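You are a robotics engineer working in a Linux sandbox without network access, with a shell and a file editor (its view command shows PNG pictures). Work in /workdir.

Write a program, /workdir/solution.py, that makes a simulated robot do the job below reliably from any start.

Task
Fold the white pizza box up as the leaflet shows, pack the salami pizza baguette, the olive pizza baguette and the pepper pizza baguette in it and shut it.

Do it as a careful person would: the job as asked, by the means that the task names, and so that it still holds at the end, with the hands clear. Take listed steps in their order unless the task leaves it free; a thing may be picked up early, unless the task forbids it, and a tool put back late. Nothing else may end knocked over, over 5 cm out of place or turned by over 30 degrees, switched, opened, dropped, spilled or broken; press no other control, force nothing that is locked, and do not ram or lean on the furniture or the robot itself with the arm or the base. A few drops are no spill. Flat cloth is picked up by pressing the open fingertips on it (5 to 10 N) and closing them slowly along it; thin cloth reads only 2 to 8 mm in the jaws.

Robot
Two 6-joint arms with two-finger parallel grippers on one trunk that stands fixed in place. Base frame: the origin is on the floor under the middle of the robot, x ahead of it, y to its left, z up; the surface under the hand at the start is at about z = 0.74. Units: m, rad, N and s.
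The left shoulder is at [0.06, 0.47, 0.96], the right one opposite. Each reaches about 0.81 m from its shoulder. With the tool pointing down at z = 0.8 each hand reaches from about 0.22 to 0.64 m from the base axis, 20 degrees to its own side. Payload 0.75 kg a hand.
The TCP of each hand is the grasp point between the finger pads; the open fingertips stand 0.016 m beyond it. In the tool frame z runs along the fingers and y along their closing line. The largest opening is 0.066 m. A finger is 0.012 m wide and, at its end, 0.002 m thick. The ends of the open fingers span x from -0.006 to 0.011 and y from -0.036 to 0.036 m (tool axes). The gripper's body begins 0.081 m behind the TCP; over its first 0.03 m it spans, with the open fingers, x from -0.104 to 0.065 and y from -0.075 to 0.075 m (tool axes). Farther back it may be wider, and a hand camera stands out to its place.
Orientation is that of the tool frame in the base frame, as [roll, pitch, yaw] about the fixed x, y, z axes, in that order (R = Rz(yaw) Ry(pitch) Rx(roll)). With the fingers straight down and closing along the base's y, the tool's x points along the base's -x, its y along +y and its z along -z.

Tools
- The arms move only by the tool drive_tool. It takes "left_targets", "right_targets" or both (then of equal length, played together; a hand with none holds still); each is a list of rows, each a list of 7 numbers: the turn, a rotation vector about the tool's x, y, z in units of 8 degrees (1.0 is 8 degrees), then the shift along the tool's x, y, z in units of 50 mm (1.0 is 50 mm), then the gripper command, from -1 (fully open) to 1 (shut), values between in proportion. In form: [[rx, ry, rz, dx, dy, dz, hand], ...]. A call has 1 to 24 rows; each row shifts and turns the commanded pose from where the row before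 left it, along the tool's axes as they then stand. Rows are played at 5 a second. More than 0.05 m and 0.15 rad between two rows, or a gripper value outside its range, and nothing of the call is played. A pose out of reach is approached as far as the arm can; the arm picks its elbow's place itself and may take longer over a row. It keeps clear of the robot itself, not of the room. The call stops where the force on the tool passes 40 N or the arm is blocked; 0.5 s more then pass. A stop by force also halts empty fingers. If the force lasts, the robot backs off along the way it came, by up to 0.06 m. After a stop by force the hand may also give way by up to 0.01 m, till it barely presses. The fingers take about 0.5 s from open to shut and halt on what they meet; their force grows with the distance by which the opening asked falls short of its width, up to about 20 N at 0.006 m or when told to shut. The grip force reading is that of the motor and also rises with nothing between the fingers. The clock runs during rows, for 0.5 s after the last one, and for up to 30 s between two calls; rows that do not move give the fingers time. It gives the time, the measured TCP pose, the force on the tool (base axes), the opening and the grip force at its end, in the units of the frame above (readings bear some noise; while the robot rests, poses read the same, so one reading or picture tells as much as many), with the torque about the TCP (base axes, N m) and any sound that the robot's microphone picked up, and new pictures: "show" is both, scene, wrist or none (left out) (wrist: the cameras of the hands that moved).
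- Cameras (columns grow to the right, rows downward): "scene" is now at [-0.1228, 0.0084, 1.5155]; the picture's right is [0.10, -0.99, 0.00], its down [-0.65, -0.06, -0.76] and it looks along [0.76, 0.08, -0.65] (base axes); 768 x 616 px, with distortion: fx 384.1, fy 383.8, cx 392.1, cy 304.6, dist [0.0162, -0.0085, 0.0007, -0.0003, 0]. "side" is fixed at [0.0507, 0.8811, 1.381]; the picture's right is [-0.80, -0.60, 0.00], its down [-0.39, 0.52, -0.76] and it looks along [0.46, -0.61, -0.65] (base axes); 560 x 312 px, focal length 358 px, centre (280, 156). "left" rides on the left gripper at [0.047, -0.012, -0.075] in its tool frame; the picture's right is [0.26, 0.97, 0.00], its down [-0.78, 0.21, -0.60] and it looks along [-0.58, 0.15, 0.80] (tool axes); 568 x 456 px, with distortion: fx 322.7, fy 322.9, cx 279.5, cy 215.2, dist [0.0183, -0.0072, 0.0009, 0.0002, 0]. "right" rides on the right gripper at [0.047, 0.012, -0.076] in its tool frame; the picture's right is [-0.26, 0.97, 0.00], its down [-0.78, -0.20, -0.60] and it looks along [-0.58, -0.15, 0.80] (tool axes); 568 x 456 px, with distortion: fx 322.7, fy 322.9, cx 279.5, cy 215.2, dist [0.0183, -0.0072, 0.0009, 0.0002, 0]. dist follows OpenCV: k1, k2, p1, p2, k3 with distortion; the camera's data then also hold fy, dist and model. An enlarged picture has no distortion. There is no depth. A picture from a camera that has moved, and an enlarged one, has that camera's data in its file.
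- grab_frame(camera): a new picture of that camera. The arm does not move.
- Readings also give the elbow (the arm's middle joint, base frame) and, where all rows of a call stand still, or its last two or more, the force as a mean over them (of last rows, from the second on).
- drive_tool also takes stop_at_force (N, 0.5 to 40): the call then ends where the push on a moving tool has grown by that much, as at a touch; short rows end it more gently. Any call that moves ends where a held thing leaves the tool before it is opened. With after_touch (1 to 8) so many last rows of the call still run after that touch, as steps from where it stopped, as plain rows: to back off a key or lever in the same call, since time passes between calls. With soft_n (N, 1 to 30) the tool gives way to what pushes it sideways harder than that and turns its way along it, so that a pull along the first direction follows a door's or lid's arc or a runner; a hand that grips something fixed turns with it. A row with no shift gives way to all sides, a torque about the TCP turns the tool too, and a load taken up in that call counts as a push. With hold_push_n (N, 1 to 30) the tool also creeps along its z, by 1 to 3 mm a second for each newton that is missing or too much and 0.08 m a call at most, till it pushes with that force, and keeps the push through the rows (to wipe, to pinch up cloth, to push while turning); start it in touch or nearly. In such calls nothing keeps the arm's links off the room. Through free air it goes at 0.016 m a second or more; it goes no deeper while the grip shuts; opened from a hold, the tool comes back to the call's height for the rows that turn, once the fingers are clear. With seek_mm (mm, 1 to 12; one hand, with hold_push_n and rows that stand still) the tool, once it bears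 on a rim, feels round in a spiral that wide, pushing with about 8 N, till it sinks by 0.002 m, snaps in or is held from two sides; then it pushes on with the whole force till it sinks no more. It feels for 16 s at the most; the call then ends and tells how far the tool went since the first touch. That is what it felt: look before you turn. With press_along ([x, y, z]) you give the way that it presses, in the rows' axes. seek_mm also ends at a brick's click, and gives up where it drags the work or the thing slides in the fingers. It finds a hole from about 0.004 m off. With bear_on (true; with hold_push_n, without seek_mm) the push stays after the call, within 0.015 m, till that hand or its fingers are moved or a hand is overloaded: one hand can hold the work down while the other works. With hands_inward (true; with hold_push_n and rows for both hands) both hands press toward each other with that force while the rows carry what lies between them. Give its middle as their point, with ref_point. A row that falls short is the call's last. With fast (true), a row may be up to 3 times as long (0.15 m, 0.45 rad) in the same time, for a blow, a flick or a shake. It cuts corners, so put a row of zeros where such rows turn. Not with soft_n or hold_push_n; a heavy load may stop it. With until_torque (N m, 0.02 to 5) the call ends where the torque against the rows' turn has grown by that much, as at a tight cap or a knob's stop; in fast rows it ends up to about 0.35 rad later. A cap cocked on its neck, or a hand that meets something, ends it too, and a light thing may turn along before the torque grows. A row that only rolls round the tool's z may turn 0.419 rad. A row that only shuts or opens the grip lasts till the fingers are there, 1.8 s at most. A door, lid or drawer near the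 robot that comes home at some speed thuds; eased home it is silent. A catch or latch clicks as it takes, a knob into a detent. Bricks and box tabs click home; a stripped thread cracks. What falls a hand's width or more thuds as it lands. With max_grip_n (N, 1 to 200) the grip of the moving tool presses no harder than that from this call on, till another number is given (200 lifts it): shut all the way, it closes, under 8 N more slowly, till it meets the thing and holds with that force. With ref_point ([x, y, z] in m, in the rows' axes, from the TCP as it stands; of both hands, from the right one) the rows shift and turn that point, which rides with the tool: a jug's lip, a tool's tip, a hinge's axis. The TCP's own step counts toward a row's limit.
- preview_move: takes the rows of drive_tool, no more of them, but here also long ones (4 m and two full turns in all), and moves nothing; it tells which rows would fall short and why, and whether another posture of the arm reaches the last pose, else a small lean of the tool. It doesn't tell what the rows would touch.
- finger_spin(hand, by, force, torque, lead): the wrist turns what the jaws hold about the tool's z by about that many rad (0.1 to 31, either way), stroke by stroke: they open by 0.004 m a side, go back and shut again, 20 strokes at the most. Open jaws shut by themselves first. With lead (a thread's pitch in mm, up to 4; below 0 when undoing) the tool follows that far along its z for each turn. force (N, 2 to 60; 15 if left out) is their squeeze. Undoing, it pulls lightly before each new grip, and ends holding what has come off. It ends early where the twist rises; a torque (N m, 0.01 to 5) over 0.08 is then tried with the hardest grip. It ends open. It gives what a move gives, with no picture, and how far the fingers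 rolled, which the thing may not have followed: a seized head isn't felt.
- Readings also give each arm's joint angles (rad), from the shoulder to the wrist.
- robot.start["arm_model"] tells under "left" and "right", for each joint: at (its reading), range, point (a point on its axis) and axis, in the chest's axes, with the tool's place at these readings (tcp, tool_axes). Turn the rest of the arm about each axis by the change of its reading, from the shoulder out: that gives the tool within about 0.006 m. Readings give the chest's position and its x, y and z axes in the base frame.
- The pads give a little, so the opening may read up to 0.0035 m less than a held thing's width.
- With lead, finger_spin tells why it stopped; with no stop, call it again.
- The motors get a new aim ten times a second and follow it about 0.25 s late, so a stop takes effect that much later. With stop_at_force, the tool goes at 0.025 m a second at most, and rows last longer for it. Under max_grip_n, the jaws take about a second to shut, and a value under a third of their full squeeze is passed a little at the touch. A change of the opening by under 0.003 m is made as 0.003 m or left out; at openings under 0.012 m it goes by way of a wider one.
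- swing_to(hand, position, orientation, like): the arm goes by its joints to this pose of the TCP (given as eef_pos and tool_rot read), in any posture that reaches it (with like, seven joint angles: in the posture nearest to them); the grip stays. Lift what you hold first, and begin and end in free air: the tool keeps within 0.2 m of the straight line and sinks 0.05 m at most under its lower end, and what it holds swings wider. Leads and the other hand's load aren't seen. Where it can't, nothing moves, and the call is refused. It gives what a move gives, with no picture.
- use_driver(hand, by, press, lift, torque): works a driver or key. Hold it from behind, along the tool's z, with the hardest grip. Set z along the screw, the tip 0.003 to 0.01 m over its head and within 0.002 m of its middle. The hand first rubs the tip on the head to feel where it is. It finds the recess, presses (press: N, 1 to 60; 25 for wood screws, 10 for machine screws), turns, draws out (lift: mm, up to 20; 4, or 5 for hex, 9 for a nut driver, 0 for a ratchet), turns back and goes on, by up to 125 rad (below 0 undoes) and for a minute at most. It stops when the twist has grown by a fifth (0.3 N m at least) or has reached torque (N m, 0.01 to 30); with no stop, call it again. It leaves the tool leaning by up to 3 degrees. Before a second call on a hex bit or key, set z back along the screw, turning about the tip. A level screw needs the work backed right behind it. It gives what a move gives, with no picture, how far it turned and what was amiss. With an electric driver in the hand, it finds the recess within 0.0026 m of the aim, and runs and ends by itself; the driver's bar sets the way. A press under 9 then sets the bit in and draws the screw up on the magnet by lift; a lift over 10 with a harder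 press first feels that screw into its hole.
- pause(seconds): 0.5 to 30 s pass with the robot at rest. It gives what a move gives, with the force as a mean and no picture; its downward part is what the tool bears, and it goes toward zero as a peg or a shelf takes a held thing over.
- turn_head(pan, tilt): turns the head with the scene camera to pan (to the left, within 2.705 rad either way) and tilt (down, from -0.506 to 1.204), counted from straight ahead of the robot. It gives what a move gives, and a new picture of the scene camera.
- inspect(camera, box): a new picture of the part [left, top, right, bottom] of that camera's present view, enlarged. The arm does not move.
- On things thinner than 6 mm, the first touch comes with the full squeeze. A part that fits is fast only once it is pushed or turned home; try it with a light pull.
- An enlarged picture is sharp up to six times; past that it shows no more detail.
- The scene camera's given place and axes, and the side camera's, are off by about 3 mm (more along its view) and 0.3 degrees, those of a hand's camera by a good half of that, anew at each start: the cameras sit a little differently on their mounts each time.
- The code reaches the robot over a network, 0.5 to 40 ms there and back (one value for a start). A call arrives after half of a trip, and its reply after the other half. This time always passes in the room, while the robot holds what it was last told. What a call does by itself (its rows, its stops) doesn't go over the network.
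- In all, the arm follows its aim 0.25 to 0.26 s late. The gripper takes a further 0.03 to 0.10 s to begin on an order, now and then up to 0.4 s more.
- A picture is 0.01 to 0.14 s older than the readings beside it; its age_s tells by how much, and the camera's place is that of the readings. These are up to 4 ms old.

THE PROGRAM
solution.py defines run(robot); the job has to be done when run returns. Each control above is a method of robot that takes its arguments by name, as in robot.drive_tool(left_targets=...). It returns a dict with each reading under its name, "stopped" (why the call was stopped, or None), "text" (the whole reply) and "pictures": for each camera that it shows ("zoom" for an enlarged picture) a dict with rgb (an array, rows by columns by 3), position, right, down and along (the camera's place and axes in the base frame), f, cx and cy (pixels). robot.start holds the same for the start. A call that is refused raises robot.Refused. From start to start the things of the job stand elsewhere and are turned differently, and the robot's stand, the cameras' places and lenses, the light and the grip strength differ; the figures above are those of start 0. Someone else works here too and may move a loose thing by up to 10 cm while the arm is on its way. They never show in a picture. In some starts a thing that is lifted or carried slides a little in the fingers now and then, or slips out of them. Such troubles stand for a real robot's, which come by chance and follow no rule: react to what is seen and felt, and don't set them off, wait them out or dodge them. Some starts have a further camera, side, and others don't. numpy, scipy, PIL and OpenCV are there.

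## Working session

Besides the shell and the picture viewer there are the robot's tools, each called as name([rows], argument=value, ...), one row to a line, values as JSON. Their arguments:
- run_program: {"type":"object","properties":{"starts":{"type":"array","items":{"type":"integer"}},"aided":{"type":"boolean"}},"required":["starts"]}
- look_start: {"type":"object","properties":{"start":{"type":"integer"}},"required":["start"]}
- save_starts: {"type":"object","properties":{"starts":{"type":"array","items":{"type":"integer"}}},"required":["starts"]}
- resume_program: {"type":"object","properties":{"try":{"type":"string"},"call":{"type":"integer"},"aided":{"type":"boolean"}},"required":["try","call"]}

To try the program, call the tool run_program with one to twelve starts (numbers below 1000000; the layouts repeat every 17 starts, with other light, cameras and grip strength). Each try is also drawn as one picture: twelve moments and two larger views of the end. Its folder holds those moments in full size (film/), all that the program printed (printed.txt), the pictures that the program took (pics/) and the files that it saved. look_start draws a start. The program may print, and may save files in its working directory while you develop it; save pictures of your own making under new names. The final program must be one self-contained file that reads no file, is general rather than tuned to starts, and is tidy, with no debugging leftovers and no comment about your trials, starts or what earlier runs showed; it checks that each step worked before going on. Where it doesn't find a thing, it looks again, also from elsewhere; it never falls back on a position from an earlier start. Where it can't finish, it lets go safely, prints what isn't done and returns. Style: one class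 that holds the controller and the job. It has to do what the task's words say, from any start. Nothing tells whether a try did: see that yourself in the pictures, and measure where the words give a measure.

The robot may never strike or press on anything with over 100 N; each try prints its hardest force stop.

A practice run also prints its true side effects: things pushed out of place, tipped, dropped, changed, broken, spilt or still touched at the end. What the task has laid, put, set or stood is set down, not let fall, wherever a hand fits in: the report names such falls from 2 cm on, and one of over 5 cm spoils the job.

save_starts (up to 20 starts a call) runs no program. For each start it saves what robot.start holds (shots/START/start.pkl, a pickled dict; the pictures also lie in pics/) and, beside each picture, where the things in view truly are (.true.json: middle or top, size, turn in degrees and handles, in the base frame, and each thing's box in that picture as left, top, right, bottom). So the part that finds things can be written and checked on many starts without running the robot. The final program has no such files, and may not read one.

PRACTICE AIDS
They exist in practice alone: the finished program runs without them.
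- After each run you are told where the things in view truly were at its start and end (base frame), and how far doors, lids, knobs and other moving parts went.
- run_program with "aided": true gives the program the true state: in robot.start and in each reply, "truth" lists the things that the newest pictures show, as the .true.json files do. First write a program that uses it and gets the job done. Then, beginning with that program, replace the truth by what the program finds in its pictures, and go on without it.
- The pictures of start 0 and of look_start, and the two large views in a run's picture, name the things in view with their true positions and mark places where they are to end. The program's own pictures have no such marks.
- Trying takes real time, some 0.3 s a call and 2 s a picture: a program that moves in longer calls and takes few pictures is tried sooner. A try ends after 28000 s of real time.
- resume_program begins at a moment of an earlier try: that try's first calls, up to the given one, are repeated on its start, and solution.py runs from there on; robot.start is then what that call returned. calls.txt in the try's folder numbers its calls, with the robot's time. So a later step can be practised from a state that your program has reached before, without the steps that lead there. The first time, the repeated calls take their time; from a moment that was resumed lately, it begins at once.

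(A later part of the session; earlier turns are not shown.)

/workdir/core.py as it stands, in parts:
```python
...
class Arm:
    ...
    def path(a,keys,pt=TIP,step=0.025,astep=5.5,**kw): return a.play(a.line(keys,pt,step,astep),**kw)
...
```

run_program(starts=[101,102,105,107,109,110,111,112,114,115,116,117])

```text
start 101: the program ran to its end; ended at 1551 s after 624 calls; force stops 0; side effects: none; picture: runs/079_start101/film.png
truly, at the start (base frame, m): white pizza box middle [0.447, 0.169, 0.741], turned -2.0 degrees; salami pizza baguette middle [0.464, -0.155, 0.754], turned -95.0 degrees; white pizza box inside top [0.447, 0.171, 0.743], turned -2.0 degrees; olive pizza baguette middle [0.543, -0.168, 0.754], turned -97.0 degrees; pepper pizza baguette middle [0.622, -0.181, 0.754], turned -99.0 degrees; white pizza box left side middle [0.316, 0.173, 0.741], turned to 0.0 degrees (shut 90.0, open 0.0); white pizza box front wall middle [0.443, 0.038, 0.741], turned to -0.0 degrees (shut 90.0, open 0.0); white pizza box left front ear middle [0.312, 0.04, 0.741], turned to -0.0 degrees (shut 90.0, open 0.0); white pizza box left back ear middle [0.32, 0.303, 0.741], turned to 0.0 degrees (shut 90.0, open 0.0); white pizza box back wall middle [0.45, 0.3, 0.741], turned to -0.0 degrees (shut 90.0, open 0.0); white pizza box wall top middle [0.443, 0.01, 0.741], turned to -0.0 degrees (shut 90.0, open 0.0); white pizza box inner wall middle [0.442, -0.017, 0.741], turned to 0.0 degrees (shut 90.0, open 0.0); white pizza box right side middle [0.578, 0.166, 0.741], turned to 0.0 degrees (shut 90.0, open 0.0); white pizza box right front ear middle [0.574, 0.033, 0.741], turned to -0.0 degrees (shut 90.0, open 0.0); white pizza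 box right back ear middle [0.581, 0.296, 0.741], turned to 0.0 degrees (shut 90.0, open 0.0); white pizza box lid middle [0.454, 0.426, 0.741], turned to 0.0 degrees (shut 90.0, open 0.0)
truly, at the end (base frame, m): white pizza box middle [0.422, 0.145, 0.741], turned -2.0 degrees; salami pizza baguette middle [0.487, 0.146, 0.753], turned -86.0 degrees; white pizza box inside top [0.422, 0.146, 0.743], turned -2.0 degrees; olive pizza baguette middle [0.363, 0.147, 0.753], turned -94.0 degrees; pepper pizza baguette middle [0.424, 0.145, 0.753], turned -90.0 degrees; blue t-shirt middle [0.49, -0.445, 0.779], its own corners (two of the hem, then the upper outer ends) [[0.409, -0.44, 0.746], [0.485, -0.422, 0.745], [0.507, -0.543, 0.745], [0.429, -0.372, 0.747]], the middle of its top edge [0.582, -0.498, 0.746], 17% lying open; white tub middle [0.481, -0.455, 0.777], turned -90.0 degrees; green shorts middle [0.476, 0.818, 0.777], its own corners (two of the hem, then the upper outer ends) [[0.424, 0.826, 0.745], [0.429, 0.709, 0.745], [0.538, 0.695, 0.747], [0.564, 0.844, 0.747]], the middle of its top edge [0.493, 0.74, 0.745], 18% lying open; red tub middle [0.476, 0.808, 0.777], turned -90.0 degrees
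truly, parts that move: white pizza box left side turns from 90 (shut) to 0 (open) degrees: 0 at the start, 0 to 141.4 on the way, 89.5 at the end; white pizza box front wall turns from 90 (shut) to 0 (open) degrees: -0 at the start, -0.6 to 90.6 on the way, 89.4 at the end; white pizza box left front ear turns from 90 (shut) to 0 (open) degrees: -0 at the start, -11.6 to 147 on the way, 89.6 at the end; white pizza box left back ear turns from 90 (shut) to 0 (open) degrees: 0 at the start, -11.9 to 150.4 on the way, 90 at the end; white pizza box back wall turns from 90 (shut) to 0 (open) degrees: -0 at the start, -0.3 to 90.5 on the way, 90.5 at the end; white pizza box wall top turns from 90 (shut) to 0 (open) degrees: -0 at the start, -0.1 to 97.4 on the way, 92.1 at the end; white pizza box inner wall turns from 90 (shut) to 0 (open) degrees: 0 at the start, 0 to 109.8 on the way, 87 at the end; white pizza box right side turns from 90 (shut) to 0 (open) degrees: 0 at the start, 0 to 143.8 on the way, 89.5 at the end
The box is folded, packed and shut.

start 102: the program ran to its end; ended at 1702 s after 685 calls; force stops 0; side effects: none; picture: runs/079_start102/film.png
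truly, at the start (base frame, m): white pizza box middle [0.511, 0.233, 0.741], turned 8.0 degrees; salami pizza baguette middle [0.472, -0.099, 0.754], turned -87.0 degrees; white pizza box inside top [0.51, 0.234, 0.743], turned 8.0 degrees; olive pizza baguette middle [0.552, -0.1, 0.754], turned -89.0 degrees; pepper pizza baguette middle [0.633, -0.101, 0.754], turned -91.0 degrees; white pizza box left side middle [0.381, 0.215, 0.741], turned to 0.0 degrees (shut 90.0, open 0.0); white pizza box left front ear middle [0.399, 0.084, 0.741], turned to -0.0 degrees (shut 90.0, open 0.0); white pizza box left back ear middle [0.363, 0.344, 0.741], turned to 0.0 degrees (shut 90.0, open 0.0); white pizza box front wall middle [0.529, 0.103, 0.741], turned to -0.0 degrees (shut 90.0, open 0.0); white pizza box wall top middle [0.532, 0.075, 0.741], turned to -0.0 degrees (shut 90.0, open 0.0); white pizza box back wall middle [0.493, 0.363, 0.741], turned to -0.0 degrees (shut 90.0, open 0.0); white pizza box inner wall middle [0.536, 0.048, 0.741], turned to 0.0 degrees (shut 90.0, open 0.0); baking tray middle [0.552, -0.1, 0.746], turned -89.0 degrees; white pizza box right side middle [0.64, 0.251, 0.741], turned to 0.0 degrees (shut 90.0, open 0.0); white pizza box left lid wing middle [0.355, 0.474, 0.741], turned to 0.0 degrees (shut 90.0, open 0.0); white pizza box right front ear middle [0.658, 0.12, 0.741], turned to -0.0 degrees (shut 90.0, open 0.0)
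truly, at the end (base frame, m): white pizza box middle [0.467, 0.167, 0.741], turned -1.0 degrees; salami pizza baguette middle [0.531, 0.163, 0.753], turned -96.0 degrees; white pizza box inside top [0.467, 0.169, 0.743], turned -1.0 degrees; olive pizza baguette middle [0.402, 0.169, 0.753], turned -85.0 degrees; pepper pizza baguette middle [0.464, 0.172, 0.753], turned -90.0 degrees; blue t-shirt middle [0.54, -0.395, 0.779], its own corners (two of the hem, then the upper outer ends) [[0.459, -0.39, 0.746], [0.535, -0.372, 0.745], [0.557, -0.493, 0.745], [0.479, -0.322, 0.747]], the middle of its top edge [0.632, -0.448, 0.746], 17% lying open; white tub middle [0.531, -0.405, 0.777], turned -90.0 degrees; green shorts middle [0.526, 0.868, 0.777], its own corners (two of the hem, then the upper outer ends) [[0.474, 0.877, 0.745], [0.479, 0.759, 0.745], [0.588, 0.745, 0.747], [0.614, 0.894, 0.747]], the middle of its top edge [0.543, 0.79, 0.745], 18% lying open
truly, parts that move: white pizza box left side turns from 90 (shut) to 0 (open) degrees: 0 at the start, 0 to 140.9 on the way, 89.4 at the end; white pizza box left front ear turns from 90 (shut) to 0 (open) degrees: -0 at the start, -10.6 to 151.5 on the way, 89.6 at the end; white pizza box left back ear turns from 90 (shut) to 0 (open) degrees: 0 at the start, -10.9 to 149.8 on the way, 91.3 at the end; white pizza box front wall turns from 90 (shut) to 0 (open) degrees: -0 at the start, -0.1 to 90.5 on the way, 89.4 at the end; white pizza box wall top turns from 90 (shut) to 0 (open) degrees: -0 at the start, -0.1 to 97.3 on the way, 90.4 at the end; white pizza box back wall turns from 90 (shut) to 0 (open) degrees: -0 at the start, -1.2 to 90.5 on the way, 90.5 at the end; white pizza box inner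 wall turns from 90 (shut) to 0 (open) degrees: 0 at the start, 0 to 108.6 on the way, 88.8 at the end; white pizza box right side turns from 90 (shut) to 0 (open) degrees: 0 at the start, 0 to 143.4 on the way, 89.4 at the end
The box is folded, packed and shut.

start 105: the program ran to its end; ended at 1544 s after 608 calls; force stops 0; side effects: none; picture: runs/079_start105/film.png
truly, at the start (base frame, m): white pizza box middle [0.459, 0.186, 0.741], turned -13.0 degrees; salami pizza baguette middle [0.436, -0.161, 0.754], turned -95.0 degrees; white pizza box inside top [0.459, 0.188, 0.743], turned -13.0 degrees; olive pizza baguette middle [0.515, -0.174, 0.754], turned -97.0 degrees; pepper pizza baguette middle [0.594, -0.187, 0.754], turned -99.0 degrees; white pizza box left front ear middle [0.302, 0.085, 0.741], turned to -0.0 degrees (shut 90.0, open 0.0); white pizza box left side middle [0.331, 0.215, 0.741], turned to 0.0 degrees (shut 90.0, open 0.0); baking tray middle [0.515, -0.174, 0.746], turned -97.0 degrees; white pizza box front wall middle [0.43, 0.058, 0.741], turned to -0.0 degrees (shut 90.0, open 0.0); white pizza box wall top middle [0.424, 0.031, 0.741], turned to -0.0 degrees (shut 90.0, open 0.0); white pizza box inner wall middle [0.418, 0.004, 0.741], turned to 0.0 degrees (shut 90.0, open 0.0); white pizza box left back ear middle [0.36, 0.342, 0.741], turned to 0.0 degrees (shut 90.0, open 0.0); blue t-shirt middle [0.49, -0.445, 0.779], its own corners (two of the hem, then the upper outer ends) [[0.409, -0.44, 0.746], [0.485, -0.422, 0.745], [0.507, -0.543, 0.745], [0.429, -0.372, 0.747]], the middle of its top edge [0.582, -0.498, 0.746], 17% lying open; white tub middle [0.481, -0.455, 0.777], turned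 -90.0 degrees; white pizza box back wall middle [0.488, 0.314, 0.741], turned to -0.0 degrees (shut 90.0, open 0.0); white pizza box right front ear middle [0.558, 0.028, 0.741], turned to -0.0 degrees (shut 90.0, open 0.0)
truly, at the end (base frame, m): white pizza box middle [0.423, 0.145, 0.741], turned -3.0 degrees; salami pizza baguette middle [0.485, 0.144, 0.753], turned -85.0 degrees; white pizza box inside top [0.423, 0.146, 0.743], turned -3.0 degrees; olive pizza baguette middle [0.36, 0.152, 0.753], turned -97.0 degrees; pepper pizza baguette middle [0.423, 0.146, 0.753], turned -94.0 degrees; blue t-shirt middle [0.49, -0.445, 0.779], its own corners (two of the hem, then the upper outer ends) [[0.409, -0.44, 0.746], [0.485, -0.422, 0.745], [0.507, -0.543, 0.745], [0.429, -0.372, 0.747]], the middle of its top edge [0.582, -0.498, 0.746], 17% lying open; white tub middle [0.481, -0.455, 0.777], turned -90.0 degrees; green shorts middle [0.476, 0.818, 0.777], its own corners (two of the hem, then the upper outer ends) [[0.424, 0.826, 0.745], [0.429, 0.709, 0.745], [0.538, 0.695, 0.747], [0.564, 0.844, 0.747]], the middle of its top edge [0.493, 0.74, 0.745], 18% lying open; red tub middle [0.476, 0.808, 0.777], turned -90.0 degrees
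truly, parts that move: white pizza box left front ear turns from 90 (shut) to 0 (open) degrees: -0 at the start, -12.7 to 152.3 on the way, 89.6 at the end; white pizza box left side turns from 90 (shut) to 0 (open) degrees: 0 at the start, 0 to 141.9 on the way, 89.4 at the end; white pizza box front wall turns from 90 (shut) to 0 (open) degrees: -0 at the start, -0.8 to 90.6 on the way, 89.4 at the end; white pizza box wall top turns from 90 (shut) to 0 (open) degrees: -0 at the start, -0.1 to 97.2 on the way, 85.9 at the end; white pizza box inner wall turns from 90 (shut) to 0 (open) degrees: 0 at the start, 0 to 109.6 on the way, 93.3 at the end; white pizza box left back ear turns from 90 (shut) to 0 (open) degrees: 0 at the start, -13 to 150 on the way, 90.6 at the end; white pizza box back wall turns from 90 (shut) to 0 (open) degrees: -0 at the start, -0 to 90.5 on the way, 90.5 at the end; white pizza box right front ear turns from 90 (shut) to 0 (open) degrees: -0 at the start, -14.7 to 138 on the way, 89.6 at the end
The box is folded, packed and shut.

start 107: the program ran to its end; ended at 1574 s after 605 calls; force stops 0; side effects: none; picture: runs/079_start107/film.png
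truly, at the start (base frame, m): white pizza box middle [0.474, 0.236, 0.741], turned -10.0 degrees; salami pizza baguette middle [0.466, -0.117, 0.754], turned -88.0 degrees; white pizza box inside top [0.475, 0.238, 0.743], turned -10.0 degrees; olive pizza baguette middle [0.546, -0.12, 0.754], turned -90.0 degrees; pepper pizza baguette middle [0.626, -0.123, 0.754], turned -92.0 degrees; white pizza box inner wall middle [0.442, 0.052, 0.741], turned to 0.0 degrees (shut 90.0, open 0.0); white pizza box left front ear middle [0.322, 0.128, 0.741], turned to -0.0 degrees (shut 90.0, open 0.0); white pizza box wall top middle [0.447, 0.079, 0.741], turned to -0.0 degrees (shut 90.0, open 0.0); white pizza box left side middle [0.345, 0.259, 0.741], turned to 0.0 degrees (shut 90.0, open 0.0); baking tray middle [0.546, -0.12, 0.746], turned -90.0 degrees; white pizza box front wall middle [0.451, 0.107, 0.741], turned to -0.0 degrees (shut 90.0, open 0.0); white pizza box right front ear middle [0.58, 0.083, 0.741], turned to -0.0 degrees (shut 90.0, open 0.0); white pizza box left back ear middle [0.368, 0.388, 0.741], turned to 0.0 degrees (shut 90.0, open 0.0); blue t-shirt middle [0.49, -0.395, 0.779], its own corners (two of the hem, then the upper outer ends) [[0.409, -0.39, 0.746], [0.485, -0.372, 0.745], [0.507, -0.493, 0.745], [0.429, -0.322, 0.747]], the middle of its top edge [0.582, -0.448, 0.746], 17% lying open; white pizza box back wall middle [0.497, 0.365, 0.741], turned to -0.0 degrees (shut 90.0, open 0.0); white tub middle [0.481, -0.405, 0.777], turned -90.0 degrees
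truly, at the end (base frame, m): white pizza box middle [0.419, 0.177, 0.741], turned 0.0 degrees; salami pizza baguette middle [0.478, 0.172, 0.753], turned -93.0 degrees; white pizza box inside top [0.419, 0.179, 0.743], turned 0.0 degrees; olive pizza baguette middle [0.355, 0.171, 0.753], turned -84.0 degrees; pepper pizza baguette middle [0.414, 0.175, 0.753], turned -91.0 degrees; blue t-shirt middle [0.49, -0.395, 0.779], its own corners (two of the hem, then the upper outer ends) [[0.409, -0.39, 0.746], [0.485, -0.372, 0.745], [0.507, -0.493, 0.745], [0.429, -0.322, 0.747]], the middle of its top edge [0.582, -0.448, 0.746], 17% lying open; white tub middle [0.481, -0.405, 0.777], turned -90.0 degrees; green shorts middle [0.476, 0.868, 0.777], its own corners (two of the hem, then the upper outer ends) [[0.424, 0.876, 0.745], [0.429, 0.759, 0.745], [0.538, 0.745, 0.747], [0.564, 0.894, 0.747]], the middle of its top edge [0.493, 0.79, 0.745], 18% lying open; red tub middle [0.476, 0.858, 0.777], turned -90.0 degrees; white pizza box left back ear middle [0.34, 0.28, 0.766], turned to 93.0 degrees (shut 90.0, open 0.0)
truly, parts that move: white pizza box inner wall turns from 90 (shut) to 0 (open) degrees: 0 at the start, 0 to 109 on the way, 91.9 at the end; white pizza box left front ear turns from 90 (shut) to 0 (open) degrees: -0 at the start, -11.3 to 147.8 on the way, 89.6 at the end; white pizza box wall top turns from 90 (shut) to 0 (open) degrees: -0 at the start, -0.1 to 97.2 on the way, 87.3 at the end; white pizza box left side turns from 90 (shut) to 0 (open) degrees: 0 at the start, 0 to 141.3 on the way, 89.3 at the end; white pizza box front wall turns from 90 (shut) to 0 (open) degrees: -0 at the start, -1 to 90.6 on the way, 89.4 at the end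; white pizza box right front ear turns from 90 (shut) to 0 (open) degrees: -0 at the start, -17.1 to 137.2 on the way, 89.6 at the end; white pizza box left back ear turns from 90 (shut) to 0 (open) degrees: 0 at the start, -11.6 to 150 on the way, 93 at the end; white pizza box back wall turns from 90 (shut) to 0 (open) degrees: -0 at the start, -0.4 to 90.6 on the way, 90.6 at the end
The box is folded, packed and shut.

start 109: the program ran to its end; ended at 1654 s after 655 calls; force stops 0; side effects: none; picture: runs/079_start109/film.png
truly, at the start (base frame, m): white pizza box middle [0.522, 0.278, 0.741], turned -16.0 degrees; salami pizza baguette middle [0.427, -0.048, 0.754], turned -94.0 degrees; white pizza box inside top [0.522, 0.28, 0.743], turned -16.0 degrees; olive pizza baguette middle [0.507, -0.059, 0.754], turned -96.0 degrees; pepper pizza baguette middle [0.586, -0.07, 0.754], turned -98.0 degrees; white pizza box left front ear middle [0.36, 0.186, 0.741], turned to -0.0 degrees (shut 90.0, open 0.0); white pizza box front wall middle [0.486, 0.152, 0.741], turned to -0.0 degrees (shut 90.0, open 0.0); white pizza box wall top middle [0.479, 0.125, 0.741], turned to -0.0 degrees (shut 90.0, open 0.0); white pizza box left side middle [0.396, 0.313, 0.741], turned to 0.0 degrees (shut 90.0, open 0.0); white pizza box inner wall middle [0.471, 0.098, 0.741], turned to 0.0 degrees (shut 90.0, open 0.0); baking tray middle [0.507, -0.059, 0.746], turned -96.0 degrees; white pizza box right front ear middle [0.612, 0.115, 0.741], turned to -0.0 degrees (shut 90.0, open 0.0); white pizza box left back ear middle [0.431, 0.439, 0.741], turned to 0.0 degrees (shut 90.0, open 0.0); white pizza box right side middle [0.648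, 0.242, 0.741], turned to 0.0 degrees (shut 90.0, open 0.0); white pizza box back wall middle [0.557, 0.404, 0.741], turned to -0.0 degrees (shut 90.0, open 0.0); blue t-shirt middle [0.54, -0.345, 0.779], its own corners (two of the hem, then the upper outer ends) [[0.459, -0.34, 0.746], [0.535, -0.322, 0.745], [0.557, -0.443, 0.745], [0.479, -0.272, 0.747]], the middle of its top edge [0.632, -0.398, 0.746], 17% lying open
truly, at the end (base frame, m): white pizza box middle [0.47, 0.186, 0.741], turned -2.0 degrees; salami pizza baguette middle [0.531, 0.18, 0.753], turned -96.0 degrees; white pizza box inside top [0.47, 0.187, 0.743], turned -2.0 degrees; olive pizza baguette middle [0.402, 0.18, 0.753], turned -82.0 degrees; white pizza box left back ear middle [0.395, 0.29, 0.766], turned to 93.0 degrees (shut 90.0, open 0.0); blue t-shirt middle [0.54, -0.345, 0.779], its own corners (two of the hem, then the upper outer ends) [[0.459, -0.34, 0.746], [0.535, -0.322, 0.745], [0.557, -0.443, 0.745], [0.479, -0.272, 0.747]], the middle of its top edge [0.632, -0.398, 0.746], 17% lying open
truly, parts that move: white pizza box left front ear turns from 90 (shut) to 0 (open) degrees: -0 at the start, -11.1 to 153.7 on the way, 89.6 at the end; white pizza box front wall turns from 90 (shut) to 0 (open) degrees: -0 at the start, -0.1 to 90.7 on the way, 89.4 at the end; white pizza box wall top turns from 90 (shut) to 0 (open) degrees: -0 at the start, -0.1 to 97.3 on the way, 84 at the end; white pizza box left side turns from 90 (shut) to 0 (open) degrees: 0 at the start, 0 to 141.2 on the way, 89.5 at the end; white pizza box inner wall turns from 90 (shut) to 0 (open) degrees: 0 at the start, 0 to 110.4 on the way, 95.1 at the end; white pizza box right front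 ear turns from 90 (shut) to 0 (open) degrees: -0 at the start, -16.8 to 139.2 on the way, 89.6 at the end; white pizza box left back ear turns from 90 (shut) to 0 (open) degrees: 0 at the start, -11.4 to 150.6 on the way, 93 at the end; white pizza box right side turns from 90 (shut) to 0 (open) degrees: 0 at the start, 0 to 143.3 on the way, 89.5 at the end
The box is folded, packed and shut.

start 110: the program ran to its end; ended at 1578 s after 621 calls; force stops 0; side effects: none; picture: runs/079_start110/film.png
truly, at the start (base frame, m): white pizza box middle [0.473, 0.233, 0.741], turned 12.0 degrees; salami pizza baguette middle [0.404, -0.127, 0.754], turned -86.0 degrees; white pizza box inside top [0.472, 0.235, 0.743], turned 12.0 degrees; olive pizza baguette middle [0.484, -0.128, 0.754], turned -88.0 degrees; pepper pizza baguette middle [0.564, -0.129, 0.754], turned -90.0 degrees; baking tray middle [0.484, -0.128, 0.746], turned -88.0 degrees; white pizza box left side middle [0.345, 0.206, 0.741], turned to 0.0 degrees (shut 90.0, open 0.0); white pizza box left back ear middle [0.317, 0.334, 0.741], turned to 0.0 degrees (shut 90.0, open 0.0); white pizza box left front ear middle [0.372, 0.076, 0.741], turned to -0.0 degrees (shut 90.0, open 0.0); white pizza box back wall middle [0.445, 0.362, 0.741], turned to -0.0 degrees (shut 90.0, open 0.0); white pizza box inner wall middle [0.512, 0.051, 0.741], turned to 0.0 degrees (shut 90.0, open 0.0); white pizza box front wall middle [0.5, 0.105, 0.741], turned to -0.0 degrees (shut 90.0, open 0.0); white pizza box wall top middle [0.506, 0.078, 0.741], turned to -0.0 degrees (shut 90.0, open 0.0); white pizza box left lid wing middle [0.3, 0.463, 0.741], turned to 0.0 degrees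 (shut 90.0, open 0.0); white pizza box right side middle [0.601, 0.261, 0.741], turned to 0.0 degrees (shut 90.0, open 0.0); white pizza box lid middle [0.419, 0.485, 0.741], turned to 0.0 degrees (shut 90.0, open 0.0)
truly, at the end (base frame, m): white pizza box middle [0.421, 0.168, 0.741], turned -1.0 degrees; salami pizza baguette middle [0.481, 0.164, 0.753], turned -96.0 degrees; white pizza box inside top [0.421, 0.17, 0.743], turned -1.0 degrees; olive pizza baguette middle [0.355, 0.174, 0.753], turned -88.0 degrees; pepper pizza baguette middle [0.419, 0.173, 0.753], turned -91.0 degrees; blue t-shirt middle [0.49, -0.395, 0.779], its own corners (two of the hem, then the upper outer ends) [[0.409, -0.39, 0.746], [0.485, -0.372, 0.745], [0.506, -0.493, 0.745], [0.429, -0.322, 0.747]], the middle of its top edge [0.582, -0.448, 0.746], 17% lying open; white tub middle [0.481, -0.405, 0.777], turned -90.0 degrees; green shorts middle [0.477, 0.867, 0.777], its own corners (two of the hem, then the upper outer ends) [[0.425, 0.876, 0.745], [0.43, 0.759, 0.745], [0.538, 0.744, 0.747], [0.565, 0.894, 0.747]], the middle of its top edge [0.493, 0.789, 0.745], 18% lying open; red tub middle [0.476, 0.858, 0.777], turned -90.0 degrees; white pizza box left back ear middle [0.344, 0.272, 0.766], turned to 92.6 degrees (shut 90.0, open 0.0)
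truly, parts that move: white pizza box left side turns from 90 (shut) to 0 (open) degrees: 0 at the start, 0 to 141.3 on the way, 89.4 at the end; white pizza box left back ear turns from 90 (shut) to 0 (open) degrees: 0 at the start, -11.7 to 150.2 on the way, 92.6 at the end; white pizza box left front ear turns from 90 (shut) to 0 (open) degrees: -0 at the start, -11.4 to 148 on the way, 89.6 at the end; white pizza box back wall turns from 90 (shut) to 0 (open) degrees: -0 at the start, -0.7 to 90.6 on the way, 90.6 at the end; white pizza box inner wall turns from 90 (shut) to 0 (open) degrees: 0 at the start, 0 to 109.6 on the way, 92.6 at the end; white pizza box front wall turns from 90 (shut) to 0 (open) degrees: -0 at the start, -1 to 90.6 on the way, 89.4 at the end; white pizza box wall top turns from 90 (shut) to 0 (open) degrees: -0 at the start, -0.2 to 97.4 on the way, 86.5 at the end; white pizza box left lid wing turns from 90 (shut) to 0 (open) degrees: 0 at the start, 0 to 145.1 on the way, 87.8 at the end
The box is folded, packed and shut.

start 111: the program ran to its end; ended at 1564 s after 612 calls; force stops 0; side effects: none; picture: runs/079_start111/film.png
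truly, at the start (base frame, m): white pizza box middle [0.447, 0.224, 0.741], turned 11.0 degrees; salami pizza baguette middle [0.534, -0.117, 0.754], turned 91.0 degrees; white pizza box inside top [0.446, 0.226, 0.743], turned 11.0 degrees; olive pizza baguette middle [0.454, -0.112, 0.754], turned 89.0 degrees; pepper pizza baguette middle [0.374, -0.108, 0.754], turned 87.0 degrees; white pizza box back wall middle [0.421, 0.353, 0.741], turned to -0.0 degrees (shut 90.0, open 0.0); white pizza box left side middle [0.318, 0.199, 0.741], turned to 0.0 degrees (shut 90.0, open 0.0); white pizza box left back ear middle [0.293, 0.327, 0.741], turned to 0.0 degrees (shut 90.0, open 0.0); white pizza box right side middle [0.575, 0.25, 0.741], turned to 0.0 degrees (shut 90.0, open 0.0); white pizza box right back ear middle [0.549, 0.378, 0.741], turned to 0.0 degrees (shut 90.0, open 0.0); white pizza box front wall middle [0.472, 0.096, 0.741], turned to -0.0 degrees (shut 90.0, open 0.0); white pizza box left front ear middle [0.344, 0.069, 0.741], turned to 0.0 degrees (shut 90.0, open 0.0); white pizza box wall top middle [0.478, 0.068, 0.741], turned to -0.0 degrees (shut 90.0, open 0.0); baking tray middle [0.454, -0.112, 0.746], turned 89.0 degrees; white pizza box lid middle [0.396, 0.477, 0.741], turned to -0.0 degrees (shut 90.0, open 0.0); white pizza box inner wall middle [0.483, 0.042, 0.741], turned to 0.0 degrees (shut 90.0, open 0.0)
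truly, at the end (base frame, m): white pizza box middle [0.415, 0.165, 0.741], turned -1.0 degrees; salami pizza baguette middle [0.477, 0.167, 0.753], turned 88.0 degrees; white pizza box inside top [0.415, 0.167, 0.743], turned -1.0 degrees; olive pizza baguette middle [0.352, 0.165, 0.753], turned 89.0 degrees; pepper pizza baguette middle [0.413, 0.164, 0.753], turned 89.0 degrees; blue t-shirt middle [0.49, -0.395, 0.779], its own corners (two of the hem, then the upper outer ends) [[0.409, -0.39, 0.746], [0.485, -0.372, 0.745], [0.506, -0.493, 0.745], [0.429, -0.322, 0.747]], the middle of its top edge [0.582, -0.448, 0.746], 17% lying open; white tub middle [0.481, -0.405, 0.777], turned -90.0 degrees; green shorts middle [0.477, 0.867, 0.777], its own corners (two of the hem, then the upper outer ends) [[0.425, 0.876, 0.745], [0.43, 0.759, 0.745], [0.538, 0.744, 0.747], [0.565, 0.894, 0.747]], the middle of its top edge [0.493, 0.789, 0.745], 18% lying open; red tub middle [0.476, 0.858, 0.777], turned -90.0 degrees
truly, parts that move: white pizza box back wall turns from 90 (shut) to 0 (open) degrees: -0 at the start, -0.6 to 90.6 on the way, 90.5 at the end; white pizza box left side turns from 90 (shut) to 0 (open) degrees: 0 at the start, 0 to 142.3 on the way, 89.4 at the end; white pizza box left back ear turns from 90 (shut) to 0 (open) degrees: 0 at the start, -13.8 to 150.5 on the way, 91.8 at the end; white pizza box right side turns from 90 (shut) to 0 (open) degrees: 0 at the start, 0 to 144.2 on the way, 89.4 at the end; white pizza box right back ear turns from 90 (shut) to 0 (open) degrees: 0 at the start, -19.4 to 151.3 on the way, 91.8 at the end; white pizza box front wall turns from 90 (shut) to 0 (open) degrees: -0 at the start, -1 to 90.7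 on the way, 89.4 at the end; white pizza box left front ear turns from 90 (shut) to 0 (open) degrees: 0 at the start, -13.5 to 143.8 on the way, 89.6 at the end; white pizza box wall top turns from 90 (shut) to 0 (open) degrees: -0 at the start, -0.1 to 97.5 on the way, 86.2 at the end
The box is folded, packed and shut.

start 112: the program ran to its end; ended at 1599 s after 629 calls; force stops 0; side effects: none; picture: runs/079_start112/film.png
truly, at the start (base frame, m): white pizza box middle [0.466, 0.331, 0.741], turned -5.0 degrees; salami pizza baguette middle [0.556, -0.006, 0.754], turned 103.0 degrees; white pizza box inside top [0.466, 0.332, 0.743], turned -5.0 degrees; olive pizza baguette middle [0.477, -0.018, 0.754], turned 101.0 degrees; pepper pizza baguette middle [0.398, -0.03, 0.754], turned 99.0 degrees; baking tray middle [0.477, -0.018, 0.746], turned 101.0 degrees; white pizza box left front ear middle [0.325, 0.209, 0.741], turned to -0.0 degrees (shut 90.0, open 0.0); white pizza box front wall middle [0.456, 0.2, 0.741], turned to -0.0 degrees (shut 90.0, open 0.0); white pizza box wall top middle [0.453, 0.172, 0.741], turned to -0.0 degrees (shut 90.0, open 0.0); white pizza box inner wall middle [0.451, 0.145, 0.741], turned to 0.0 degrees (shut 90.0, open 0.0); white pizza box left side middle [0.335, 0.341, 0.741], turned to 0.0 degrees (shut 90.0, open 0.0); blue t-shirt middle [0.49, -0.295, 0.779], its own corners (two of the hem, then the upper outer ends) [[0.409, -0.29, 0.746], [0.485, -0.272, 0.745], [0.506, -0.393, 0.745], [0.429, -0.222, 0.747]], the middle of its top edge [0.582, -0.348, 0.746], 17% lying open; white tub middle [0.481, -0.305, 0.777], turned -90.0 degrees; white pizza box right front ear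 middle [0.586, 0.188, 0.741], turned to -0.0 degrees (shut 90.0, open 0.0); white pizza box left back ear middle [0.346, 0.471, 0.741], turned to 0.0 degrees (shut 90.0, open 0.0); white pizza box right side middle [0.597, 0.32, 0.741], turned to 0.0 degrees (shut 90.0, open 0.0)
truly, at the end (base frame, m): white pizza box middle [0.417, 0.233, 0.741], turned 2.0 degrees; salami pizza baguette middle [0.478, 0.238, 0.753], turned 91.0 degrees; white pizza box inside top [0.417, 0.234, 0.743], turned 2.0 degrees; olive pizza baguette middle [0.35, 0.227, 0.753], turned 93.0 degrees; pepper pizza baguette middle [0.417, 0.226, 0.753], turned 92.0 degrees; white pizza box left back ear middle [0.334, 0.332, 0.766], turned to 92.2 degrees (shut 90.0, open 0.0); white pizza box back wall middle [0.413, 0.339, 0.766], turned to 90.5 degrees (shut 90.0, open 0.0)
truly, parts that move: white pizza box left front ear turns from 90 (shut) to 0 (open) degrees: -0 at the start, -11.4 to 152.8 on the way, 89.6 at the end; white pizza box front wall turns from 90 (shut) to 0 (open) degrees: -0 at the start, -0.8 to 90.6 on the way, 89.4 at the end; white pizza box wall top turns from 90 (shut) to 0 (open) degrees: -0 at the start, -0.2 to 97.6 on the way, 90.4 at the end; white pizza box inner wall turns from 90 (shut) to 0 (open) degrees: 0 at the start, 0 to 109.5 on the way, 88.7 at the end; white pizza box left side turns from 90 (shut) to 0 (open) degrees: 0 at the start, 0 to 141.3 on the way, 89.3 at the end; white pizza box right front ear turns from 90 (shut) to 0 (open) degrees: -0 at the start, -18.3 to 147.6 on the way, 89.6 at the end; white pizza box left back ear turns from 90 (shut) to 0 (open) degrees: 0 at the start, -11.7 to 150.2 on the way, 92.2 at the end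; white pizza box right side turns from 90 (shut) to 0 (open) degrees: 0 at the start, 0 to 143.9 on the way, 89.3 at the end
The box is folded, packed and shut.

start 114: the program ran to its end; ended at 1519 s after 591 calls; force stops 0; side effects: none; picture: runs/079_start114/film.png
truly, at the start (base frame, m): white pizza box middle [0.452, 0.033, 0.741], turned -3.0 degrees; salami pizza baguette middle [0.438, -0.314, 0.754], turned -82.0 degrees; white pizza box inside top [0.452, 0.035, 0.743], turned -3.0 degrees; olive pizza baguette middle [0.518, -0.309, 0.754], turned -84.0 degrees; pepper pizza baguette middle [0.598, -0.303, 0.754], turned -86.0 degrees; white pizza box left side middle [0.321, 0.04, 0.741], turned to 0.0 degrees (shut 90.0, open 0.0); white pizza box left front ear middle [0.314, -0.092, 0.741], turned to -0.0 degrees (shut 90.0, open 0.0); white pizza box left back ear middle [0.328, 0.171, 0.741], turned to 0.0 degrees (shut 90.0, open 0.0); baking tray middle [0.518, -0.309, 0.746], turned -84.0 degrees; white pizza box front wall middle [0.445, -0.098, 0.741], turned to -0.0 degrees (shut 90.0, open 0.0); blue t-shirt middle [0.49, -0.595, 0.779], its own corners (two of the hem, then the upper outer ends) [[0.409, -0.59, 0.746], [0.485, -0.572, 0.745], [0.506, -0.693, 0.745], [0.429, -0.522, 0.747]], the middle of its top edge [0.582, -0.648, 0.746], 17% lying open; white pizza box back wall middle [0.459, 0.164, 0.741], turned to -0.0 degrees (shut 90.0, open 0.0); white pizza box wall top middle [0.443, -0.126, 0.741], turned to -0.0 degrees (shut 90.0, open 0.0); white tub middle [0.481, -0.605, 0.777], turned -90.0 degrees; white pizza box inner wall middle [0.442, -0.153, 0.741], turned to 0.0 degrees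 (shut 90.0, open 0.0); white pizza box left lid wing middle [0.345, 0.3, 0.741], turned to 0.0 degrees (shut 90.0, open 0.0)
truly, at the end (base frame, m): white pizza box middle [0.424, -0.005, 0.741], turned -3.0 degrees; salami pizza baguette middle [0.482, -0.007, 0.753], turned -93.0 degrees; white pizza box inside top [0.424, -0.003, 0.743], turned -3.0 degrees; olive pizza baguette middle [0.356, 0.0, 0.753], turned -94.0 degrees; pepper pizza baguette middle [0.419, -0.005, 0.753], turned -94.0 degrees; green shorts middle [0.477, 0.669, 0.777], its own corners (two of the hem, then the upper outer ends) [[0.425, 0.678, 0.745], [0.43, 0.56, 0.745], [0.538, 0.546, 0.747], [0.565, 0.695, 0.747]], the middle of its top edge [0.493, 0.591, 0.745], 18% lying open; blue t-shirt middle [0.49, -0.595, 0.779], its own corners (two of the hem, then the upper outer ends) [[0.409, -0.59, 0.746], [0.485, -0.572, 0.745], [0.506, -0.693, 0.745], [0.429, -0.522, 0.747]], the middle of its top edge [0.582, -0.648, 0.746], 17% lying open; red tub middle [0.476, 0.66, 0.777], turned -90.0 degrees; white tub middle [0.481, -0.605, 0.777], turned -90.0 degrees
truly, parts that move: white pizza box left side turns from 90 (shut) to 0 (open) degrees: 0 at the start, 0 to 140.5 on the way, 89.4 at the end; white pizza box left front ear turns from 90 (shut) to 0 (open) degrees: -0 at the start, -9.7 to 148.8 on the way, 89.6 at the end; white pizza box left back ear turns from 90 (shut) to 0 (open) degrees: 0 at the start, -10 to 150.6 on the way, 90.6 at the end; white pizza box front wall turns from 90 (shut) to 0 (open) degrees: -0 at the start, -0.3 to 90.6 on the way, 89.4 at the end; white pizza box back wall turns from 90 (shut) to 0 (open) degrees: -0 at the start, -0.6 to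 90.5 on the way, 90.5 at the end; white pizza box wall top turns from 90 (shut) to 0 (open) degrees: -0 at the start, -0.2 to 96.8 on the way, 90.7 at the end; white pizza box inner wall turns from 90 (shut) to 0 (open) degrees: 0 at the start, 0 to 109.7 on the way, 88.5 at the end; white pizza box left lid wing turns from 90 (shut) to 0 (open) degrees: 0 at the start, 0 to 146.1 on the way, 87.9 at the end
The box is folded, packed and shut.

start 115: the program ran to its end; ended at 1678 s after 652 calls; force stops 0; side effects: none; picture: runs/079_start115/film.png
truly, at the start (base frame, m): white pizza box middle [0.509, 0.272, 0.741], turned 13.0 degrees; salami pizza baguette middle [0.413, -0.077, 0.754], turned -82.0 degrees; white pizza box inside top [0.509, 0.274, 0.743], turned 13.0 degrees; olive pizza baguette middle [0.493, -0.071, 0.754], turned -84.0 degrees; pepper pizza baguette middle [0.573, -0.065, 0.754], turned -86.0 degrees; baking tray middle [0.493, -0.071, 0.746], turned -84.0 degrees; white pizza box left side middle [0.381, 0.242, 0.741], turned to 0.0 degrees (shut 90.0, open 0.0); white pizza box left back ear middle [0.351, 0.369, 0.741], turned to 0.0 degrees (shut 90.0, open 0.0); white pizza box left front ear middle [0.412, 0.113, 0.741], turned to -0.0 degrees (shut 90.0, open 0.0); white pizza box back wall middle [0.478, 0.4, 0.741], turned to -0.0 degrees (shut 90.0, open 0.0); white pizza box left lid wing middle [0.33, 0.498, 0.741], turned to 0.0 degrees (shut 90.0, open 0.0); white pizza box inner wall middle [0.552, 0.091, 0.741], turned to 0.0 degrees (shut 90.0, open 0.0); white pizza box wall top middle [0.546, 0.118, 0.741], turned to -0.0 degrees (shut 90.0, open 0.0); white pizza box lid middle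 [0.449, 0.523, 0.741], turned to 0.0 degrees (shut 90.0, open 0.0); white pizza box front wall middle [0.54, 0.145, 0.741], turned to -0.0 degrees (shut 90.0, open 0.0); blue t-shirt middle [0.54, -0.345, 0.779], its own corners (two of the hem, then the upper outer ends) [[0.459, -0.34, 0.746], [0.535, -0.322, 0.745], [0.556, -0.443, 0.745], [0.479, -0.272, 0.747]], the middle of its top edge [0.632, -0.398, 0.746], 17% lying open
truly, at the end (base frame, m): white pizza box middle [0.467, 0.174, 0.741], turned -2.0 degrees; white pizza box inside top [0.467, 0.176, 0.743], turned -2.0 degrees; olive pizza baguette middle [0.403, 0.169, 0.753], turned -84.0 degrees; pepper pizza baguette middle [0.464, 0.173, 0.753], turned -92.0 degrees; blue t-shirt middle [0.54, -0.345, 0.779], its own corners (two of the hem, then the upper outer ends) [[0.459, -0.34, 0.746], [0.535, -0.322, 0.745], [0.556, -0.443, 0.745], [0.479, -0.272, 0.747]], the middle of its top edge [0.632, -0.398, 0.746], 17% lying open
truly, parts that move: white pizza box left side turns from 90 (shut) to 0 (open) degrees: 0 at the start, 0 to 141.4 on the way, 89.3 at the end; white pizza box left back ear turns from 90 (shut) to 0 (open) degrees: 0 at the start, -11.8 to 149.7 on the way, 92.5 at the end; white pizza box left front ear turns from 90 (shut) to 0 (open) degrees: -0 at the start, -11.5 to 149.5 on the way, 89.6 at the end; white pizza box back wall turns from 90 (shut) to 0 (open) degrees: -0 at the start, -0.9 to 90.6 on the way, 90.6 at the end; white pizza box left lid wing turns from 90 (shut) to 0 (open) degrees: 0 at the start, 0 to 146 on the way, 87.8 at the end; white pizza box inner wall turns from 90 (shut) to 0 (open) degrees: 0 at the start, 0 to 110 on the way, 93.4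 at the end; white pizza box wall top turns from 90 (shut) to 0 (open) degrees: -0 at the start, -0.1 to 97.4 on the way, 85.7 at the end; white pizza box lid turns from 90 (shut) to 0 (open) degrees: 0 at the start, -4 to 92.5 on the way, 90.4 at the end
The box is folded, packed and shut.

start 116: the program ran to its end; ended at 1541 s after 619 calls; force stops 0; side effects: none; picture: runs/079_start116/film.png
truly, at the start (base frame, m): white pizza box middle [0.447, 0.131, 0.741], turned -8.0 degrees; salami pizza baguette middle [0.441, -0.216, 0.754], turned -86.0 degrees; white pizza box inside top [0.448, 0.133, 0.743], turned -8.0 degrees; olive pizza baguette middle [0.521, -0.216, 0.754], turned -88.0 degrees; pepper pizza baguette middle [0.601, -0.216, 0.754], turned -90.0 degrees; white pizza box left side middle [0.318, 0.15, 0.741], turned to 0.0 degrees (shut 90.0, open 0.0); white pizza box left back ear middle [0.337, 0.28, 0.741], turned to 0.0 degrees (shut 90.0, open 0.0); white pizza box back wall middle [0.467, 0.261, 0.741], turned to -0.0 degrees (shut 90.0, open 0.0); white pizza box front wall middle [0.428, 0.001, 0.741], turned to -0.0 degrees (shut 90.0, open 0.0); white pizza box left front ear middle [0.298, 0.019, 0.741], turned to -0.0 degrees (shut 90.0, open 0.0); baking tray middle [0.521, -0.216, 0.746], turned -88.0 degrees; white pizza box inner wall middle [0.42, -0.053, 0.741], turned to 0.0 degrees (shut 90.0, open 0.0); white pizza box wall top middle [0.424, -0.026, 0.741], turned to -0.0 degrees (shut 90.0, open 0.0); white pizza box right side middle [0.577, 0.112, 0.741], turned to 0.0 degrees (shut 90.0, open 0.0); white pizza box right back ear middle [0.596, 0.241, 0.741], turned to 0.0 degrees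 (shut 90.0, open 0.0); white pizza box right front ear middle [0.557, -0.019, 0.741], turned to -0.0 degrees (shut 90.0, open 0.0)
truly, at the end (base frame, m): white pizza box middle [0.418, 0.094, 0.741], turned -3.0 degrees; salami pizza baguette middle [0.479, 0.095, 0.753], turned -87.0 degrees; white pizza box inside top [0.418, 0.096, 0.743], turned -3.0 degrees; olive pizza baguette middle [0.353, 0.1, 0.753], turned -99.0 degrees; pepper pizza baguette middle [0.415, 0.096, 0.753], turned -94.0 degrees; blue t-shirt middle [0.49, -0.495, 0.779], its own corners (two of the hem, then the upper outer ends) [[0.409, -0.49, 0.746], [0.485, -0.472, 0.745], [0.506, -0.593, 0.745], [0.429, -0.422, 0.747]], the middle of its top edge [0.582, -0.548, 0.746], 17% lying open; white tub middle [0.481, -0.505, 0.777], turned -90.0 degrees; green shorts middle [0.477, 0.768, 0.777], its own corners (two of the hem, then the upper outer ends) [[0.425, 0.776, 0.745], [0.43, 0.659, 0.745], [0.538, 0.644, 0.747], [0.565, 0.794, 0.747]], the middle of its top edge [0.493, 0.689, 0.745], 18% lying open; red tub middle [0.476, 0.758, 0.777], turned -90.0 degrees
truly, parts that move: white pizza box left side turns from 90 (shut) to 0 (open) degrees: 0 at the start, 0 to 141.2 on the way, 89.3 at the end; white pizza box left back ear turns from 90 (shut) to 0 (open) degrees: 0 at the start, -11.5 to 150.4 on the way, 91.9 at the end; white pizza box back wall turns from 90 (shut) to 0 (open) degrees: -0 at the start, -0.5 to 90.6 on the way, 90.5 at the end; white pizza box front wall turns from 90 (shut) to 0 (open) degrees: -0 at the start, -0.7 to 90.6 on the way, 89.4 at the end; white pizza box left front ear turns from 90 (shut) to 0 (open) degrees: -0 at the start, -11.1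 to 146.1 on the way, 89.6 at the end; white pizza box inner wall turns from 90 (shut) to 0 (open) degrees: 0 at the start, 0 to 109.7 on the way, 89.6 at the end; white pizza box wall top turns from 90 (shut) to 0 (open) degrees: -0 at the start, -0.1 to 97.4 on the way, 89.6 at the end; white pizza box right side turns from 90 (shut) to 0 (open) degrees: 0 at the start, 0 to 143.3 on the way, 89.3 at the end
The box is folded, packed and shut.

start 117: the program ran to its end; ended at 1570 s after 619 calls; force stops 0; side effects: none; picture: runs/079_start117/film.png
truly, at the start (base frame, m): white pizza box middle [0.499, 0.267, 0.741], turned -2.0 degrees; salami pizza baguette middle [0.464, -0.073, 0.754], turned -85.0 degrees; white pizza box inside top [0.499, 0.268, 0.743], turned -2.0 degrees; olive pizza baguette middle [0.544, -0.071, 0.754], turned -87.0 degrees; pepper pizza baguette middle [0.624, -0.07, 0.754], turned -89.0 degrees; white pizza box back wall middle [0.504, 0.398, 0.741], turned to -0.0 degrees (shut 90.0, open 0.0); white pizza box left side middle [0.367, 0.272, 0.741], turned to 0.0 degrees (shut 90.0, open 0.0); white pizza box left back ear middle [0.373, 0.402, 0.741], turned to 0.0 degrees (shut 90.0, open 0.0); white pizza box left front ear middle [0.362, 0.139, 0.741], turned to -0.0 degrees (shut 90.0, open 0.0); white pizza box right side middle [0.63, 0.261, 0.741], turned to 0.0 degrees (shut 90.0, open 0.0); white pizza box front wall middle [0.493, 0.135, 0.741], turned to -0.0 degrees (shut 90.0, open 0.0); white pizza box right back ear middle [0.635, 0.392, 0.741], turned to 0.0 degrees (shut 90.0, open 0.0); white pizza box inner wall middle [0.491, 0.08, 0.741], turned to 0.0 degrees (shut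 90.0, open 0.0); white pizza box lid middle [0.509, 0.524, 0.741], turned to 0.0 degrees (shut 90.0, open 0.0); white pizza box left lid wing middle [0.388, 0.532, 0.741], turned to 0.0 degrees (shut 90.0, open 0.0); baking tray middle [0.544, -0.071, 0.746], turned -87.0 degrees
truly, at the end (base frame, m): white pizza box middle [0.419, 0.17, 0.741], turned -1.0 degrees; salami pizza baguette middle [0.479, 0.165, 0.753], turned -97.0 degrees; white pizza box inside top [0.419, 0.172, 0.743], turned -1.0 degrees; olive pizza baguette middle [0.353, 0.169, 0.753], turned -84.0 degrees; pepper pizza baguette middle [0.415, 0.172, 0.753], turned -92.0 degrees; blue t-shirt middle [0.49, -0.345, 0.779], its own corners (two of the hem, then the upper outer ends) [[0.409, -0.34, 0.746], [0.485, -0.322, 0.745], [0.506, -0.443, 0.745], [0.429, -0.272, 0.747]], the middle of its top edge [0.582, -0.398, 0.746], 17% lying open; white tub middle [0.481, -0.355, 0.777], turned -90.0 degrees; white pizza box left back ear middle [0.342, 0.275, 0.766], turned to 90.2 degrees (shut 90.0, open 0.0)
truly, parts that move: white pizza box back wall turns from 90 (shut) to 0 (open) degrees: -0 at the start, -2.1 to 90.5 on the way, 90.3 at the end; white pizza box left side turns from 90 (shut) to 0 (open) degrees: 0 at the start, 0 to 141.7 on the way, 89.4 at the end; white pizza box left back ear turns from 90 (shut) to 0 (open) degrees: 0 at the start, -12.5 to 150.7 on the way, 90.2 at the end; white pizza box left front ear turns from 90 (shut) to 0 (open) degrees: -0 at the start, -12.2 to 151.8 on the way, 89.6 at the end; white pizza box right side turns from 90 (shut) to 0 (open) degrees: 0 at the start, 0 to 143.3 on the way, 89.4 at the end; white pizza box front wall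 turns from 90 (shut) to 0 (open) degrees: -0 at the start, -0.5 to 90.6 on the way, 89.4 at the end; white pizza box right back ear turns from 90 (shut) to 0 (open) degrees: 0 at the start, -17.1 to 150.5 on the way, 90.1 at the end; white pizza box inner wall turns from 90 (shut) to 0 (open) degrees: 0 at the start, 0 to 110.4 on the way, 92.2 at the end
The box is folded, packed and shut.
```

```bash
cd /workdir && cmp job.py solution.py && echo same && wc -l solution.py && ls runs | tail -15 && ls runs/079_start101 runs/079_start101/pics | tail -30
```

```text
same
1677 solution.py
078_start94
078_start95
078_start96
079_start101
079_start102
079_start105
079_start107
079_start109
079_start110
079_start111
079_start112
079_start114
079_start115
079_start116
079_start117
583_right.json
583_right.png
589_zoom.json
589_zoom.png
591_zoom.json
591_zoom.png
602_zoom.json
602_zoom.png
603_zoom.json
603_zoom.png
604_zoom.json
604_zoom.png
607_right.json
607_right.png
623_zoom.json
623_zoom.png
626_zoom.json
626_zoom.png
627_right.json
627_right.png
635_zoom.json
635_zoom.png
639_zoom.json
639_zoom.png
642_zoom.json
642_zoom.png
643_left.json
643_left.png
683_zoom.json
683_zoom.png
```

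```bash
cd /workdir && ls runs/079_start101 runs/079_start101/film; cat > /tmp/mont.py <<'E'
import glob,os
from PIL import Image, ImageDraw
ds=sorted(glob.glob('runs/079_start*'))
W,H=500,400
im=Image.new('RGB',(W*4,H*3))
for i,d in enumerate(ds):
    z=sorted(glob.glob(d+'/pics/*_zoom.png'))[-1]
    a=Image.open(z).convert('RGB'); a.thumbnail((W,H))
    ImageDraw.Draw(a).text((5,5),d[-3:]+' '+os.path.basename(z),fill=(255,0,0))
    im.paste(a,((i%4)*W,(i//4)*H))
im.save('/tmp/end079.png')
E
python3 /tmp/mont.py
```

```text
runs/079_start101:
calls.txt
film
film.png
pics
printed.txt
solution.py

runs/079_start101/film:
00_0s.png
01_35s.png
02_97s.png
03_151s.png
04_228s.png
05_361s.png
06_515s.png
07_814s.png
08_960s.png
09_1130s.png
10_1394s.png
11_1551s.png
```

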